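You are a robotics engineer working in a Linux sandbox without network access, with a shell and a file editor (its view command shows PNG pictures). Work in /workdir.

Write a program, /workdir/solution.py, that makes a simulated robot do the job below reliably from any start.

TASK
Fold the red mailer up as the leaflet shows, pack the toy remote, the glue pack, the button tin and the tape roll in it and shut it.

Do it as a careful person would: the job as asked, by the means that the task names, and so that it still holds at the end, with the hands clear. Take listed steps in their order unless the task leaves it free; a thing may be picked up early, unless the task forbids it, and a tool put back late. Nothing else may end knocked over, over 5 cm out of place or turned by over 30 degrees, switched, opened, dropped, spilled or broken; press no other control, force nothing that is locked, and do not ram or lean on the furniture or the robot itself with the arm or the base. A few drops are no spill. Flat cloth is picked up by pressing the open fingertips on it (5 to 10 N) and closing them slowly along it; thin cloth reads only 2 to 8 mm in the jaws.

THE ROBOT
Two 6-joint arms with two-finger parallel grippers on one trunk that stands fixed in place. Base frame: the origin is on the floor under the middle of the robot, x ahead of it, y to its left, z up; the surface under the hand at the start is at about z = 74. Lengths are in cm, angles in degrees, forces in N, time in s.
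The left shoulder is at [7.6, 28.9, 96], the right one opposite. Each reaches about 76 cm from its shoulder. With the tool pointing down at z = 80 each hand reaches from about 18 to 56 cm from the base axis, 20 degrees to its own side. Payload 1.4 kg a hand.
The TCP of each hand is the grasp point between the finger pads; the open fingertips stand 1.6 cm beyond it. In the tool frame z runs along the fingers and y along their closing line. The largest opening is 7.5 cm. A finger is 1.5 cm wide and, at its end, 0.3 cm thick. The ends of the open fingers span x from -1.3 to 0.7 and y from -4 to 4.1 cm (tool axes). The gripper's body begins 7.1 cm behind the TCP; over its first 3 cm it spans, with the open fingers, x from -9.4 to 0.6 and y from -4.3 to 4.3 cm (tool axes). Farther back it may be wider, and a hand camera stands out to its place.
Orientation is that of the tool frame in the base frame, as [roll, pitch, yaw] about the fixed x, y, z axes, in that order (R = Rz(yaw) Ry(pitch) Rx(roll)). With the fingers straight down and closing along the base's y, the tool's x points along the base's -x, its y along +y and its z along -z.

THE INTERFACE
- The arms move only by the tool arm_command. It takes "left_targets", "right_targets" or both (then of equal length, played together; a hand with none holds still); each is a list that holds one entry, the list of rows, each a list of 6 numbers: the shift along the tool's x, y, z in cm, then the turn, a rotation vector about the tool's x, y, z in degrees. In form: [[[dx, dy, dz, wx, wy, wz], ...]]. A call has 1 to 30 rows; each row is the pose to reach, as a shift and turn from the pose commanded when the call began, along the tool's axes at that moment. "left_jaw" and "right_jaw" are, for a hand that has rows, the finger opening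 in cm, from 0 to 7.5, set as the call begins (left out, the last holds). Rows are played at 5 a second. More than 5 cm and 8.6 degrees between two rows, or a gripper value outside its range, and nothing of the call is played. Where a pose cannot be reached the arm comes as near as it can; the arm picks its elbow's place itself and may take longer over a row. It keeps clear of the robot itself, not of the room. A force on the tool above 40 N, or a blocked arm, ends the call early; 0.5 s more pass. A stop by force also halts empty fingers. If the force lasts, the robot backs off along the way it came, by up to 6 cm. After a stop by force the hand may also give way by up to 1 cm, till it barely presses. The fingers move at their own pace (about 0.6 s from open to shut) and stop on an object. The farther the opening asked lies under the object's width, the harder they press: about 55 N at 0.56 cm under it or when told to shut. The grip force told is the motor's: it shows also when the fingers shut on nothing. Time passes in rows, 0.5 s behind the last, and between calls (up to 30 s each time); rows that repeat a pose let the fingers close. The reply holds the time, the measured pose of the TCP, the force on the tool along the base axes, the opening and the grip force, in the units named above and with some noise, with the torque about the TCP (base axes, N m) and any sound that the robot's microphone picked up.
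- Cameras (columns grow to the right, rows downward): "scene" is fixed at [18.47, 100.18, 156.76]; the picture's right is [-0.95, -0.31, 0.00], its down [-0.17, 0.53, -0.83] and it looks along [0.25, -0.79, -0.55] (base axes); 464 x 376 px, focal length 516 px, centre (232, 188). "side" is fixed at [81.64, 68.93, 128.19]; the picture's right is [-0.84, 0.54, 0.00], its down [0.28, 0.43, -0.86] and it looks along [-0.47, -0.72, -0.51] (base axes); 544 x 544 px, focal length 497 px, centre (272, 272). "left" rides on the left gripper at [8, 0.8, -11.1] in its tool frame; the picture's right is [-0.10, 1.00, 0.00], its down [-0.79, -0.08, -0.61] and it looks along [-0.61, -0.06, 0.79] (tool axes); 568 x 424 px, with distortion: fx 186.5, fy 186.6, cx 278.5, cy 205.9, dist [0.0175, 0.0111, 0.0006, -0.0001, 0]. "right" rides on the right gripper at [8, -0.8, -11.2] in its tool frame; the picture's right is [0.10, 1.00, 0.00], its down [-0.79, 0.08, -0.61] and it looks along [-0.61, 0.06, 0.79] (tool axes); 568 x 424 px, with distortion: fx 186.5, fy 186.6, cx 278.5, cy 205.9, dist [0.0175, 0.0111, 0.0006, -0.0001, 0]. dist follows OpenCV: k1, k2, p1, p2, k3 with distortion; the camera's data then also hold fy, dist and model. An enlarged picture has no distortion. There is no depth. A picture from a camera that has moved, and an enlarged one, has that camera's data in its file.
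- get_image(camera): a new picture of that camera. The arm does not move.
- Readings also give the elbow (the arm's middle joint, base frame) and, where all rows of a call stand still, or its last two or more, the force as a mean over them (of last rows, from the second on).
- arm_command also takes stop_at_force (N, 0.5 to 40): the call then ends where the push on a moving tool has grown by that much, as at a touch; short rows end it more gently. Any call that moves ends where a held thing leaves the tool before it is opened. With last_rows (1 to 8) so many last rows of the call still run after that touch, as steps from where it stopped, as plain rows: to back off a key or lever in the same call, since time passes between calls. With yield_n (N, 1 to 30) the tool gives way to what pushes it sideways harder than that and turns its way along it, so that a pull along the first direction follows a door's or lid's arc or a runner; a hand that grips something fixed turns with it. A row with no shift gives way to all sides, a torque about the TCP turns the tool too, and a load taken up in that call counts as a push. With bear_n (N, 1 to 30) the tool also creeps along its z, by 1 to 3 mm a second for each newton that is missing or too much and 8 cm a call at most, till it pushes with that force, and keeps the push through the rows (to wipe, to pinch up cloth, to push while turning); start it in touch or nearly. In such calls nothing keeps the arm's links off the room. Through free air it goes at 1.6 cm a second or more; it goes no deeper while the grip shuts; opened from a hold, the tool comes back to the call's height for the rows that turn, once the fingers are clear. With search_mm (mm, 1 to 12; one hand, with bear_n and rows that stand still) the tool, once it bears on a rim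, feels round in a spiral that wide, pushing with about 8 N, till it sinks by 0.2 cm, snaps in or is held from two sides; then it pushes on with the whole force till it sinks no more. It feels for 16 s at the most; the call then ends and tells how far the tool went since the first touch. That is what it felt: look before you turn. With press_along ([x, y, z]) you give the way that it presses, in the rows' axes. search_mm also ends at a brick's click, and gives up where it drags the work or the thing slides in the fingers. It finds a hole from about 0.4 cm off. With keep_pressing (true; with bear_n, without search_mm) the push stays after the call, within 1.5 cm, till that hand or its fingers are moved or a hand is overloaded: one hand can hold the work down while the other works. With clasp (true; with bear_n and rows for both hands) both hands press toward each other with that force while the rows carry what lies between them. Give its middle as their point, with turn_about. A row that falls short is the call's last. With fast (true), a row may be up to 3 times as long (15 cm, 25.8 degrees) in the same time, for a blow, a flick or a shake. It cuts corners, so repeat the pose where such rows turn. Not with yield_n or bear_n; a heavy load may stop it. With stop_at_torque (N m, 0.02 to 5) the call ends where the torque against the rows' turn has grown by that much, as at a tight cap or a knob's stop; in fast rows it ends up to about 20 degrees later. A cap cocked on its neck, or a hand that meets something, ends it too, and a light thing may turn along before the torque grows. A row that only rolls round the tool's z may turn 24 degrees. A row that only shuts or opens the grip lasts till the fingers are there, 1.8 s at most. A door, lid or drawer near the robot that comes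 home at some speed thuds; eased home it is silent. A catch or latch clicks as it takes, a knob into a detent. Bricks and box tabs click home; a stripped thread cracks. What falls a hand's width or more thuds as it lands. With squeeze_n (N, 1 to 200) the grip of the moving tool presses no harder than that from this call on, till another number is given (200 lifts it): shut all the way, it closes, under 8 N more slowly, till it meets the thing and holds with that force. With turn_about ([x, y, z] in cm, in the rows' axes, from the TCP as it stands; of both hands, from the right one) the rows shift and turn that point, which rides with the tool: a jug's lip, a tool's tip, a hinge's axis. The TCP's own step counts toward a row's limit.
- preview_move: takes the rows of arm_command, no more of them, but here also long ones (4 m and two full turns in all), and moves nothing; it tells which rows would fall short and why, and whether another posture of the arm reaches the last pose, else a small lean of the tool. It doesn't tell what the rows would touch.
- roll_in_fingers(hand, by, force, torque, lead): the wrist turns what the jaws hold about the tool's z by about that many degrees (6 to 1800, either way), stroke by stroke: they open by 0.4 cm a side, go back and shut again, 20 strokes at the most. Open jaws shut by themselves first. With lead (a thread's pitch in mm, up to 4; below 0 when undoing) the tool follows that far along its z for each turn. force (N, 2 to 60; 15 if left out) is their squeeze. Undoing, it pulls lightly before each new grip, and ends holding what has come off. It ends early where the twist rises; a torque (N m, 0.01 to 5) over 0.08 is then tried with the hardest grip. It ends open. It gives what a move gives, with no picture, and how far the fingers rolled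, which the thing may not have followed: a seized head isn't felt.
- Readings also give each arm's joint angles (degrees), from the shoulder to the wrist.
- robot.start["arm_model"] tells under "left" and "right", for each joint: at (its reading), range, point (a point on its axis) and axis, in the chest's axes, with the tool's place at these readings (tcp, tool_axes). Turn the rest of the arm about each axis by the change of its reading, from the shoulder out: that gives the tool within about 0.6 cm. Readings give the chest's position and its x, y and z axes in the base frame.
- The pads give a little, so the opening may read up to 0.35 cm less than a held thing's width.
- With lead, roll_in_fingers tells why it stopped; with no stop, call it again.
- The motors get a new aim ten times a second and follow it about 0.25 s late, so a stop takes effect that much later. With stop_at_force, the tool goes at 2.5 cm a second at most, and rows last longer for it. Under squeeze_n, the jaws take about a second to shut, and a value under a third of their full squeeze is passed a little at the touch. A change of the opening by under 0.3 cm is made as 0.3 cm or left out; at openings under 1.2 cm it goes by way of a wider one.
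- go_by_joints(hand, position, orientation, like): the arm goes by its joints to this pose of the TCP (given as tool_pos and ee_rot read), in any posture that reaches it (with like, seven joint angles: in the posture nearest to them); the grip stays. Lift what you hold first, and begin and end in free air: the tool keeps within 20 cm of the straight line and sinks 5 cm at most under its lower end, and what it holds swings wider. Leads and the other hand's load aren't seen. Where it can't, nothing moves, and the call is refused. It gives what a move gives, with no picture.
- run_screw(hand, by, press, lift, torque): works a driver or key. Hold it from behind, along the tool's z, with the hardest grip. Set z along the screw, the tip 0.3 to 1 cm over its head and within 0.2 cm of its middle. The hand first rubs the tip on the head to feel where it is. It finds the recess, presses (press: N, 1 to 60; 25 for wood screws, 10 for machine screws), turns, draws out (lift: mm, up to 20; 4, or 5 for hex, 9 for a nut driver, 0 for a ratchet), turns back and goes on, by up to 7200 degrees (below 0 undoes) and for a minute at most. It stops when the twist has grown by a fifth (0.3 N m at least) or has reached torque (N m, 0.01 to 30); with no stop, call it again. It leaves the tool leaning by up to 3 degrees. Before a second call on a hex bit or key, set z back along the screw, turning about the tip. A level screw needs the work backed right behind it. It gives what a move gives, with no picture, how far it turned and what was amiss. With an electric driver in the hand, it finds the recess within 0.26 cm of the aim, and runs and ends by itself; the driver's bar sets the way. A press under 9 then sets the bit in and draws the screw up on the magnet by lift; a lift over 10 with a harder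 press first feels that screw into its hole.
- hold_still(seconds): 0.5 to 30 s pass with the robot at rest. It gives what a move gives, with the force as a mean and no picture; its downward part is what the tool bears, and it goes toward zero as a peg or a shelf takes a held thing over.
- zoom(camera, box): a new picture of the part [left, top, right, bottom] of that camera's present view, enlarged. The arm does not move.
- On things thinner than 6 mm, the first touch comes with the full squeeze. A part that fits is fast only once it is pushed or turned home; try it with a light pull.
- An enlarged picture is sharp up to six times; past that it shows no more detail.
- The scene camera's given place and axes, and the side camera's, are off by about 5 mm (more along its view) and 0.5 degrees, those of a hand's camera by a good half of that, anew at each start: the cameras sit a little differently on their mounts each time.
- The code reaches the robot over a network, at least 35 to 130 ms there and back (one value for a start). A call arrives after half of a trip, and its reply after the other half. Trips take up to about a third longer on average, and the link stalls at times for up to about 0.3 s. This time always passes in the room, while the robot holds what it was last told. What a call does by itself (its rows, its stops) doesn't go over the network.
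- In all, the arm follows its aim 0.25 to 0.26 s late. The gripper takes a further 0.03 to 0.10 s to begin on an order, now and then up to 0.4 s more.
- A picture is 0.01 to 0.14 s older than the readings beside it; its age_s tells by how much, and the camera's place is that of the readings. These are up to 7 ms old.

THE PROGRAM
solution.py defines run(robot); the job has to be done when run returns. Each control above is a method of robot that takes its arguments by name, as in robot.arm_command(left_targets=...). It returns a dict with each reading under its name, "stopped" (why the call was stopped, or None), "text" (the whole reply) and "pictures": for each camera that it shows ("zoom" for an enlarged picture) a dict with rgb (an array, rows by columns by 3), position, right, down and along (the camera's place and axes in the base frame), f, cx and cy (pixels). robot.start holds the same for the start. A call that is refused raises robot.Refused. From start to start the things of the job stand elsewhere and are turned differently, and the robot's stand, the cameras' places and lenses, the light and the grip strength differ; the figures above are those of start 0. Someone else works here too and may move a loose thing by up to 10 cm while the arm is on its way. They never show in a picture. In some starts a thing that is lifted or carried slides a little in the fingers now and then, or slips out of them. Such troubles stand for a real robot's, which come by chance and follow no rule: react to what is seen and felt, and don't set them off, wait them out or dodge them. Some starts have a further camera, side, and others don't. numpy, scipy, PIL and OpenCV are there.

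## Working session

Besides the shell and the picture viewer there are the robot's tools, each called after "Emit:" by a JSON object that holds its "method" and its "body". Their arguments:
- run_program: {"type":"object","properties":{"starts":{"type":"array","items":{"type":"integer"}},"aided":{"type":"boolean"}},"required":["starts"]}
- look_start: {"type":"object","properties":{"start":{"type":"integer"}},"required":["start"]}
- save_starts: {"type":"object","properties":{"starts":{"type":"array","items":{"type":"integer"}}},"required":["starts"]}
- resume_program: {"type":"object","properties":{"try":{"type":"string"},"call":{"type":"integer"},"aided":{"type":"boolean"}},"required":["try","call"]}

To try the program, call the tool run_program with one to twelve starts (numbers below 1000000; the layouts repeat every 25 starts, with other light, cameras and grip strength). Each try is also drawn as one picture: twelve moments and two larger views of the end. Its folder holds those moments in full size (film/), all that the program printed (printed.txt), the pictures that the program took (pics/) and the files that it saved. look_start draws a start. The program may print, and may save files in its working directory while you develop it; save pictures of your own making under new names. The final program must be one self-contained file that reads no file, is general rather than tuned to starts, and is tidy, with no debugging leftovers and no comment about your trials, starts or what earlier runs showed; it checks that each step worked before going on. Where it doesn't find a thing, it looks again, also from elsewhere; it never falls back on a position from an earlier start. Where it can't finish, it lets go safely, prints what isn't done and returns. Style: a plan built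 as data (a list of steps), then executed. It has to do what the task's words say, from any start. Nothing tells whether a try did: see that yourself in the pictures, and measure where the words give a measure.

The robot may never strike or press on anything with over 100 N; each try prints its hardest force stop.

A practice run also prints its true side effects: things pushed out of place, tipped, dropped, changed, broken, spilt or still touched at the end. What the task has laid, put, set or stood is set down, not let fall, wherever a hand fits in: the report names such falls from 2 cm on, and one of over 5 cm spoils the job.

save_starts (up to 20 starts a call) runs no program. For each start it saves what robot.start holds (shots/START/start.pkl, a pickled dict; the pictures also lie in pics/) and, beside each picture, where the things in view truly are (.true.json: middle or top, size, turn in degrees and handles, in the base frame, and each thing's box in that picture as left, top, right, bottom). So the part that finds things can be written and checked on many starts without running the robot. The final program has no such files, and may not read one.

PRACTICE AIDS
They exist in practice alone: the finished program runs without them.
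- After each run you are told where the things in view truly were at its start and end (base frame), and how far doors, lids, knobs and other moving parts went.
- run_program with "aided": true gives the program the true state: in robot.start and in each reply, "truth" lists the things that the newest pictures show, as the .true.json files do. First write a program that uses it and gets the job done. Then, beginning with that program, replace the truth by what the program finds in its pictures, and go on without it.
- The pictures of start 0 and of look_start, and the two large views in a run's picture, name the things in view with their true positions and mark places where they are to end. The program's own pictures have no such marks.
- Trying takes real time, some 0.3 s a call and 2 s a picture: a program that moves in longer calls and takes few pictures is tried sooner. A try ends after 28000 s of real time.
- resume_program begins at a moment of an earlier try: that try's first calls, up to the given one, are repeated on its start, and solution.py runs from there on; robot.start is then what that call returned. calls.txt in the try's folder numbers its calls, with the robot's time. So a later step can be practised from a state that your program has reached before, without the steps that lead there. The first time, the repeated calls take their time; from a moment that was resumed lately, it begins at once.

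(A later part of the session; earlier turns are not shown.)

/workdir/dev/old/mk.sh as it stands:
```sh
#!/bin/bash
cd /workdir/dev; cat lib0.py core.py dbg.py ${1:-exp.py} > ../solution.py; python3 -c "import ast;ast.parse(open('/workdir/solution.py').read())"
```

```bash
cd /workdir; ls; ls dev src runs | head -120; cat dev/mk.sh; cat dev/exp.py
```

```text
dev
pics
runs
shots
solution.py
src
start0
tools
dev:
base.py
calfit.py
calmodel.py
dbg.py
dry.py
exp.py
fric.py
lib0.py
mk.sh
model.py
old
ops.py
plan.py
q.py
rect.py
state_front32.pkl
t1.py
top.py

runs:
003_start1
004_start1
005_start1
006_start9
007_start9
008_start9
009_start9
010_start9
011_start9
012_start9
013_start9
014_start9
015_start9
016_start9
017_start9
018_start9
019_start9
020_start9
021_start9
022_start9
023_start9
024_start9
025_start9
026_start9
027_start9
028_start9
029_start9
030_start9
031_start9
032_start9
033_start16
033_start3
033_start9
034_start9
035_start9
036_start9
037_start9
038_start9
039_start9
040_start9
041_start3
041_start9
042_start9
043_start9
044_start9
045_start9
046_start9
047_start9
048_start9
049_start9
050_start9
051_start9
052_start9
053_start9
054_start9
055_start9
056_start9
057_start9
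058_start9

src:
a_geo.py
b_box.py
c_arm.py
#!/bin/bash
cd /workdir; cat src/[a-x]_*.py dev/dbg.py dev/ops.py dev/${1:-exp.py} > solution.py; python3 -c "import ast;ast.parse(open('/workdir/solution.py').read())"
def run(robot):
    G = resume(robot, '/workdir/runs/057_start9/state_tray.pkl'); G.M = G.seenM
    things = {x['name']: x for x in pickle.load(open('/workdir/shots/9/start.pkl', 'rb')).get('truth', [])} or {n: dict(centre=c, yaw=y) for n, c, y in (('toy remote', (46.3, 36.3, 75.7), -5), ('glue pack', (49.2, -38.2, 75.8), -130), ('button tin', (39.8, -32.4, 75.8), 0), ('tape roll', (33.4, 37.8, 75.7), 0))}
    for n in ('toy remote', 'glue pack', 'tape roll', 'button tin'):
        G.things = dict(things); pack(G, n)
    G.mark('packed')
    hold_front(G, 'right', 90); G.move({'right': [WALL(G, 'right', 89, f=14, m=8)]}); fold_wing(G, 'left'); G.sync()
    hold_front(G, 'left', 90); drop_front(G, 'right', 89); G.move({'left': [WALL(G, 'left', 89, f=14, m=8)], 'right': [park(G, 'right')]}); fold_wing(G, 'right'); G.sync(); G.mark('wings')
    crease_tuck(G, 'right'); G.mark('tuck')
```

```bash
cd /workdir; cat src/a_geo.py src/b_box.py src/c_arm.py
```

```text
import cmath
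import math
import re

import cv2
import numpy as np
from scipy.optimize import least_squares
from scipy.spatial.transform import Rotation

TABLE = 74.0
SIDES = ('left', 'right')
X, Y, Z = np.eye(3)


# ---------------------------------------------------------------- geometry

def unit(v):
    v = np.asarray(v, float)
    return v / math.sqrt(v @ v)


def sin(degrees):
    return math.sin(math.radians(degrees))


def cos(degrees):
    return math.cos(math.radians(degrees))


def wrap(degrees, period=360):
    return (degrees + period / 2) % period - period / 2


def rot(axis, degrees):
    return cv2.Rodrigues(unit(axis) * math.radians(degrees))[0]


def rotvec(R):
    return np.degrees(Rotation.from_matrix(R).as_rotvec())


def pose(p, R=None):
    T = np.eye(4)
    T[:3, 3] = p
    if R is not None:
        T[:3, :3] = R
    return T


def about(point, axis, degrees):
    """The turn about a line."""
    R = rot(axis, degrees)
    return pose(point - R @ point, R)


def nudge(x):
    """The pose of a shift and a rotation vector in degrees."""
    return pose(x[:3], cv2.Rodrigues(np.radians(np.asarray(x[3:6], float)))[0])


def inv(T):
    return pose(-T[:3, :3].T @ T[:3, 3], T[:3, :3].T)


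def at(T, p):
    return np.asarray(p, float) @ T[:3, :3].T + T[:3, 3]


def aim(z, x):
    """The orientation with this z axis and its x axis nearest to x."""
    z = unit(z)
    x = unit(np.asarray(x, float) - z * np.dot(z, x))
    return np.column_stack([x, np.cross(z, x), z])


def blend(A, B, s):
    turn = np.radians(rotvec(A[:3, :3].T @ B[:3, :3]))
    return pose(A[:3, 3] + s * (B[:3, 3] - A[:3, 3]), A[:3, :3] @ cv2.Rodrigues(s * turn)[0])


def gap(A, B):
    """Distance and angle between two poses."""
    cosine = (np.trace(A[:3, :3].T @ B[:3, :3]) - 1) / 2
    return np.linalg.norm(A[:3, 3] - B[:3, 3]), math.degrees(math.acos(min(1, max(-1, cosine))))


def squared(columns):
    """The rotation matrix nearest to three rounded axes."""
    u, _, v = np.linalg.svd(np.column_stack(columns))
    return u @ v


def on_table(x, y, yaw):
    return pose([x, y, TABLE], rot(Z, yaw))


def heading(T):
    return math.degrees(math.atan2(T[1, 0], T[0, 0]))


# ---------------------------------------------------------------- the mailer
# Mailer frame: the origin lies under the middle of the floor, x points to the right side wall, y to the lid.

CARD = 0.3
# name: (parent, a point of the crease, the crease's axis, outline of the right half or of the right-hand flap)
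MIDDLE_PANELS = {
    'floor': (None, None, None, [(10.8, -5.4), (10.8, 5.4)]),
    'front': ('floor', (0, -5.4), -X, [(0, -10.1), (0.55, -10.25), (0.92, -10.6), (1.06, -11.15), (10.5, -11.15), (10.5, -5.4)]),
    'back': ('floor', (0, 5.4), X, [(10.5, 5.4), (10.5, 11.2)]),
    'lid': ('back', (0, 11.2), X, [(9.68, 11.2), (9.68, 21.67)]),
    'tuck': ('lid', (0, 21.67), X, [(9.2, 21.67), (9.2, 24.7), (8.95, 25.7), (8.2, 26.48), (7.2, 26.75)]),
}
FLAPS = {
    'front ear': ('front', (10.5, 0), -Y, [(10.5, -5.55), (10.5, -11), (12.9, -10.8), (15.35, -9.4), (15.35, -5.95), (15.05, -5.55)]),
    'back ear': ('back', (10.5, 0), -Y, [(10.5, 11), (10.5, 5.55), (15.05, 5.55), (15.35, 5.95), (15.35, 9.4), (12.9, 10.8)]),
    'outer': ('floor', (10.8, 0), -Y, [(10.8, 5.5), (10.8, -5.5), (16.63, -5.5), (16.63, 5.5)]),
    'top': ('outer', (16.63, 0), -Y, [(16.63, 5.13), (16.63, -5.13), (17.3, -5.1), (17.3, 5.1)]),
    'inner': ('top', (17.3, 0), -Y, [(17.3, 5.1), (17.3, -5.1), (22.7, -4.8), (22.7, 4.8)]),
    'wing': ('lid', (9.65, 0), -Y, [(9.68, 20.85), (9.68, 11.35), (10.6, 11.5), (11.6, 12.1), (12.6, 13.05), (13.6, 14.35),
                                   (14.5, 15.8), (14.5, 19.2)]),
}


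def build_panels():
    """All panels as name: (parent, crease point, crease axis, anticlockwise outline), parents first."""
    panels = {}
    for name, (parent, point, axis, half) in MIDDLE_PANELS.items():
        outline = half + [(-u, v) for u, v in half[::-1] if u]
        panels[name] = (parent, point and np.array([*point, CARD / 2]), axis, np.array(outline, float))
    for side, s in (('left', -1), ('right', 1)):
        for name, (parent, point, axis, outline) in FLAPS.items():
            parent = parent if parent in MIDDLE_PANELS else f'{side} {parent}'
            panels[f'{side} {name}'] = (parent, np.array([s * point[0], 0, CARD / 2]), s * axis, np.array(outline)[::s] * (s, 1))
    return panels


PANELS = build_panels()


def panel_poses(place, angles):
    """For each panel the pose that carries it from the flat blank to where it is folded to."""
    poses = {}
    for name, (parent, point, axis, _) in PANELS.items():
        angle = angles.get(name, 0)
        poses[name] = place if parent is None else poses[parent] @ about(point, axis, angle) if angle else poses[parent]
    return poses


# ---------------------------------------------------------------- the arms

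JOINTS = [0, 1, 3, 4, 5, 6]
PLAY = np.array([0.39, 0.36, 0.25, 0.55, 0.6, 0.65])          # degrees that friction holds a free joint back by
DRAG = np.array([0.1, 0.11, 0.12, 0.3, 1.0, 0.7])             # and more for each N m that its motor gives
SAG = np.array([0, -0.015, -0.035, -0.1, -0.25, 0])           # degrees it trails by for each N m of the arm's weight
LEAD = np.array([0, 0, 0, 0.45, 0.45, 0.45])                  # rows by which a joint follows later than the shoulder
GIVE = np.degrees(1 / np.array([80, 80, 80, 10, 10, 10.]))     # degrees a joint gives for each N m
FLEX = 0.1 * GIVE                                             # the give that the readings do not show
FREE = np.zeros(6)                                            # a push is a force (N) and a moment (N cm)
TIP = np.array([0, 0, 1.6])                                   # between the fingertips, tool frame


def read_pose(reply, side):
    return pose(reply[side + '_tool_pos'], Rotation.from_euler('xyz', reply[side + '_ee_rot'], degrees=True).as_matrix())


class Linkage:
    """Forward and inverse kinematics of one arm, from the model that the robot gives."""

    def __init__(self, start, side):
        model, chest = start['arm_model'][side], np.array(start['chest position'])
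        self.q0 = np.array(model['at'])[JOINTS]
        self.range = np.array(model['range'])[JOINTS]
        self.point = np.array(model['point'])[JOINTS] + chest
        self.axis = np.array([unit(model['axis'][i]) for i in JOINTS])
        self.tool = pose(np.array(model['tcp']) + chest, squared(model['tool_axes']))
        wrist = self.point[5] + self.axis[5] * (self.axis[5] @ (self.point[4] - self.point[5]))
        self.wrist = at(inv(self.tool), wrist)
        self.roll = self.tool[:3, :3].T @ self.axis[5]
        self.normal = self.axis[1] * np.sign(self.axis[1] @ np.cross(Z, self.point[1] - self.point[0]))
        out = np.cross(self.normal, Z)
        self.azimuth = math.atan2(out[1], out[0])
        plane = [complex((p - self.point[0]) @ out, p[2]) for p in (*self.point[1:4], wrist)]
        self.shoulder, self.links = plane[0], np.diff(plane)
        self.hand = cmath.phase(complex(self.axis[5] @ out, self.axis[5][2]))
        self.swing = math.acos(self.axis[5] @ self.normal)
        self.signs = np.sign([self.axis[0][2], *(self.axis[1:4] @ self.normal), -np.cross(self.axis[4], self.axis[5]) @ self.normal])

    def forward(self, q):
        """The tool's pose, and a point and the direction of each joint's axis."""
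        R, shift, points, axes = np.eye(3), np.zeros(3), [], []
        for axis, point, angle in zip(self.axis, self.point, np.radians(q - self.q0)):
            points.append(R @ point + shift)
            axes.append(R @ axis)
            R = R @ cv2.Rodrigues(axis * angle)[0]
            shift = points[-1] - R @ point
        return pose(shift, R) @ self.tool, np.array(points), np.array(axes)

    def inverse(self, T):
        """Joint angles for a pose, and the margin (degrees) to the nearest limit, below zero if out of reach."""
        wrist, roll = at(T, self.wrist) - self.point[0] * (1, 1, 0), T[:3, :3] @ self.roll
        azimuth = math.atan2(wrist[1], wrist[0])
        c, s = math.cos(azimuth), math.sin(azimuth)
        pitch = self.hand - cmath.phase(complex(roll[0] * c + roll[1] * s, roll[2]))
        upper, fore, last = self.links
        span = complex(wrist[0] * c + wrist[1] * s, wrist[2]) - last * cmath.exp(-1j * pitch) - self.shoulder
        cosine = (abs(span) ** 2 - abs(upper) ** 2 - abs(fore) ** 2) / (2 * abs(upper) * abs(fore))
        elbow = cmath.phase(fore / upper) + math.acos(min(0.985, max(-1, cosine)))
        lift = cmath.phase((upper + fore * cmath.exp(-1j * elbow)) / span)
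        swing = math.acos(min(1, max(-1, roll[1] * c - roll[0] * s))) - self.swing
        turns = np.array([azimuth - self.azimuth, lift, elbow, pitch - lift - elbow, swing])
        R = cv2.Rodrigues(Z * turns[0])[0] @ cv2.Rodrigues(self.normal * pitch)[0]
        R = R @ cv2.Rodrigues(self.axis[4] * self.signs[4] * swing)[0]
        rest = R.T @ T[:3, :3] @ self.tool[:3, :3].T
        spin = math.atan2(np.array([rest[2, 1] - rest[1, 2], rest[0, 2] - rest[2, 0], rest[1, 0] - rest[0, 1]]) @ self.axis[5],
                          np.trace(rest) - 1)
        q = wrap(self.q0 + np.degrees(np.append(turns * self.signs, spin)))
        return q, min(np.min(q - self.range[:, 0]), np.min(self.range[:, 1] - q), 100 * (0.985 - cosine))


def joint_torques(points, axes, where, force):
    """Torque (N m) on each joint from a force at a place."""
    arm = where - points
    return (axes[:, 0] * (arm[:, 1] * force[2] - arm[:, 2] * force[1]) + axes[:, 1] * (arm[:, 2] * force[0] - arm[:, 0] * force[2])
            + axes[:, 2] * (arm[:, 0] * force[1] - arm[:, 1] * force[0])) / 100


def weight_torques(T, points, axes):
    """Torque on each joint from the arm's own weight."""
    masses = (((points[1] + points[2]) / 2, 1.2, 1), ((points[2] + points[3]) / 2, 0.9, 2), (points[4], 0.8, 3),
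              (at(T, [-4.4, 0, -9]), 0.7, 5))
    return sum(joint_torques(points, axes, centre, -9.8 * mass * Z) * (np.arange(6) <= last) for centre, mass, last in masses)


class Arm(Linkage):
    """One arm: its readings, what it was last told, and how its true pose departs from the readings."""

    def __init__(self, start, side):
        super().__init__(start, side)
        self.side, self.sign = side, 1 if side == 'right' else -1
        self.errors = np.zeros(24)                            # joint offsets, joint flex, camera mount, arm mount
        self.read_in(start)
        self.told, self.goal, self.planned = self.read.copy(), self.read.copy(), self.q.copy()
        self.heading, self.play, self.push, self.jaw, self.contact = np.zeros(6), 2 * PLAY, FREE, self.width, TIP

    def read_in(self, reply):
        self.q = np.array(reply[self.side + '_joint angles'])[JOINTS]
        self.read = read_pose(reply, self.side)
        self.force, self.moment = np.array(reply[self.side + '_force']), np.array(reply[self.side + '_moment'])
        self.width = reply[self.side + '_gripper_width']

    def true_pose(self, q, errors, load=0):
        """Where the tool is at these joint readings, under a load given as joint torques."""
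        bent = q + errors[:6] + errors[6:12] * weight_torques(*self.forward(q)) + FLEX * load
        middle = pose([42, 0, TABLE])
        return middle @ nudge(errors[18:]) @ inv(middle) @ self.forward(bent)[0]

    def load(self):
        """Torque on each joint from what the tool touches, as far as it exceeds the joint's friction."""
        lag = self.inverse(self.read)[0] - self.inverse(self.told)[0]
        return (lag - np.clip(lag, -self.play, self.play)) / GIVE

    def pressing(self):
        """The force with which the fingertips push, reckoned from how far the joints lag."""
        T, points, axes = self.forward(self.q)
        lag = self.inverse(self.told)[0] - self.inverse(self.read)[0] - self.play * self.heading
        lever = np.cross(axes, at(T, self.contact) - points) / 100 * (GIVE / self.play)[:, None]
        return np.linalg.lstsq(lever, lag / self.play, rcond=None)[0]

    def now(self):
        return self.true_pose(self.q, self.errors, self.load()) @ inv(self.forward(self.q)[0]) @ self.read

    def solve(self, goal, push=FREE):
        """Joint readings at which the tool is truly at goal while it pushes, the torques of that push, and the margin."""
        q, margin = self.inverse(goal)
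        for _ in range(2):
            T, points, axes = self.forward(q)
            torques = joint_torques(points, axes, at(T, self.contact), push[:3]) + axes @ push[3:] / 100
            q, margin = self.inverse(T @ inv(self.true_pose(q, self.errors, -torques)) @ goal)
        return q, torques, margin

    def orders(self, aims):
        """The poses to tell for a run of aims, with the slow wrist joints led ahead."""
        aimed, q = np.array(aims).transpose(1, 0, 2)
        aimed = aimed + LEAD * np.diff(q, axis=0, append=q[-1:])
        return [self.forward(row)[0] for row in np.clip(aimed, self.range[:, 0] + 2.5, self.range[:, 1] - 2.5)]


class Rig:
    """Moves the arms to true poses, making up for friction, sag and the give of the joints."""

    def __init__(self, robot):
        self.robot = robot
        self.arms = {side: Arm(robot.start, side) for side in SIDES}
        self.slips = 0

    def call(self, name, **arguments):
        reply = getattr(self.robot, name)(**arguments)
        if 'left_tool_pos' in reply:
            for arm in self.arms.values():
                arm.read_in(reply)
        return reply

    def wait(self, seconds):
        self.call('hold_still', seconds=seconds)

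    def move(self, paths, jaws=None, step=3.0, turn=7.0, hold=0, **options):
        """Plays paths {side: [pose or (pose, push)]} together and eases into their ends; tells whether all rows were played."""
        legs = {}
        for side, path in paths.items():
            arm, path = self.arms[side], path if isinstance(path, list) else [path]
            legs[side] = [(arm.goal, arm.push)] + [p if isinstance(p, tuple) else (p, FREE) for p in path]
            if not arm.push.any():
                arm.planned = arm.q
        count = max(map(len, legs.values()))
        legs = {side: path + path[-1:] * (count - len(path)) for side, path in legs.items()}
        rows = {side: [] for side in paths}
        for i in range(count - 1):
            sizes = np.array([(*gap(path[i][0], path[i + 1][0]), np.linalg.norm((path[i][1] - path[i + 1][1])[:3]))
                              for path in legs.values()])
            parts = max(1, math.ceil((sizes / (step, turn, 5)).max() - 1e-6))
            shares = list(np.arange(1, parts + 1) / parts)
            if i == count - 2 and (sizes[:, :2] / parts > (0.7, 2.5)).any():
                shares[-1:] = 1 - 0.4 / parts, 1 - 0.1 / parts, 1
            for side, path in legs.items():
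                (A, a), (B, b) = path[i:i + 2]
                rows[side] += [self.row(self.arms[side], blend(A, B, s), a + s * (b - a)) for s in shares]
        for side, width in (jaws or {}).items():
            self.arms[side].jaw = options[side + '_jaw'] = float(width)
        return self.play({side: self.arms[side].orders(aims + aims[-1:] * hold) for side, aims in rows.items()}, options)

    def row(self, arm, goal, push):
        """The joint readings to aim at so that the arm comes to goal and pushes there, and those it will then have."""
        q, torques, arm.margin = arm.solve(goal, push)
        arm.heading = np.clip(arm.heading + (q - arm.planned) / 0.15, -1, 1)
        weight = weight_torques(*arm.forward(q))
        arm.goal, arm.push, arm.planned, arm.play = goal, push, q, PLAY + DRAG * abs(torques - weight)
        return q + GIVE * torques + arm.play * arm.heading + SAG * weight, q

    def play(self, poses, options):
        rows = {side: [self.arms[side].told] for side in poses}
        for targets in zip(*poses.values()):
            sizes = [gap(done[-1], target) for done, target in zip(rows.values(), targets)]
            parts = max(1, math.ceil((np.array(sizes) / (4.8, 8.4)).max()))
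            for done, target in zip(rows.values(), targets):
                done += [blend(done[-1], target, s) for s in np.arange(1, parts + 1) / parts]
        count = len(next(iter(rows.values())))
        for first in range(1, count, 30):
            arguments = dict(options)
            for side, path in rows.items():
                arm = self.arms[side]
                shifts = [inv(arm.told) @ T for T in path[first:first + 30]]
                arguments[side + '_targets'] = [[[*D[:3, 3].tolist(), *rotvec(D[:3, :3]).tolist()] for D in shifts]]
                arm.told = path[first:first + 30][-1]
            reply = self.call('arm_command', **arguments)
            if reply['stopped'] and 'left the tool' in reply['text']:
                self.slips += 1
                row = min(first + int(re.search(r'row (\d+)', reply['text'])[1]) - 1, count - 1)
                rest = {side: rows[side][row:] if side in rows else [arm.told] * (count - row) for side, arm in self.arms.items()}
                for arm in self.arms.values():
                    arm.told = arm.read.copy()
                return self.play(rest, options)
            halted = [side for side in SIDES if reply['stopped'] or any(key.startswith(side + ' hand out of') for key in reply)]
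            for arm in map(self.arms.get, halted):
                arm.told, arm.goal, arm.planned, arm.push = arm.read.copy(), arm.now(), arm.q.copy(), FREE
            if halted:
                return False
        return True
```

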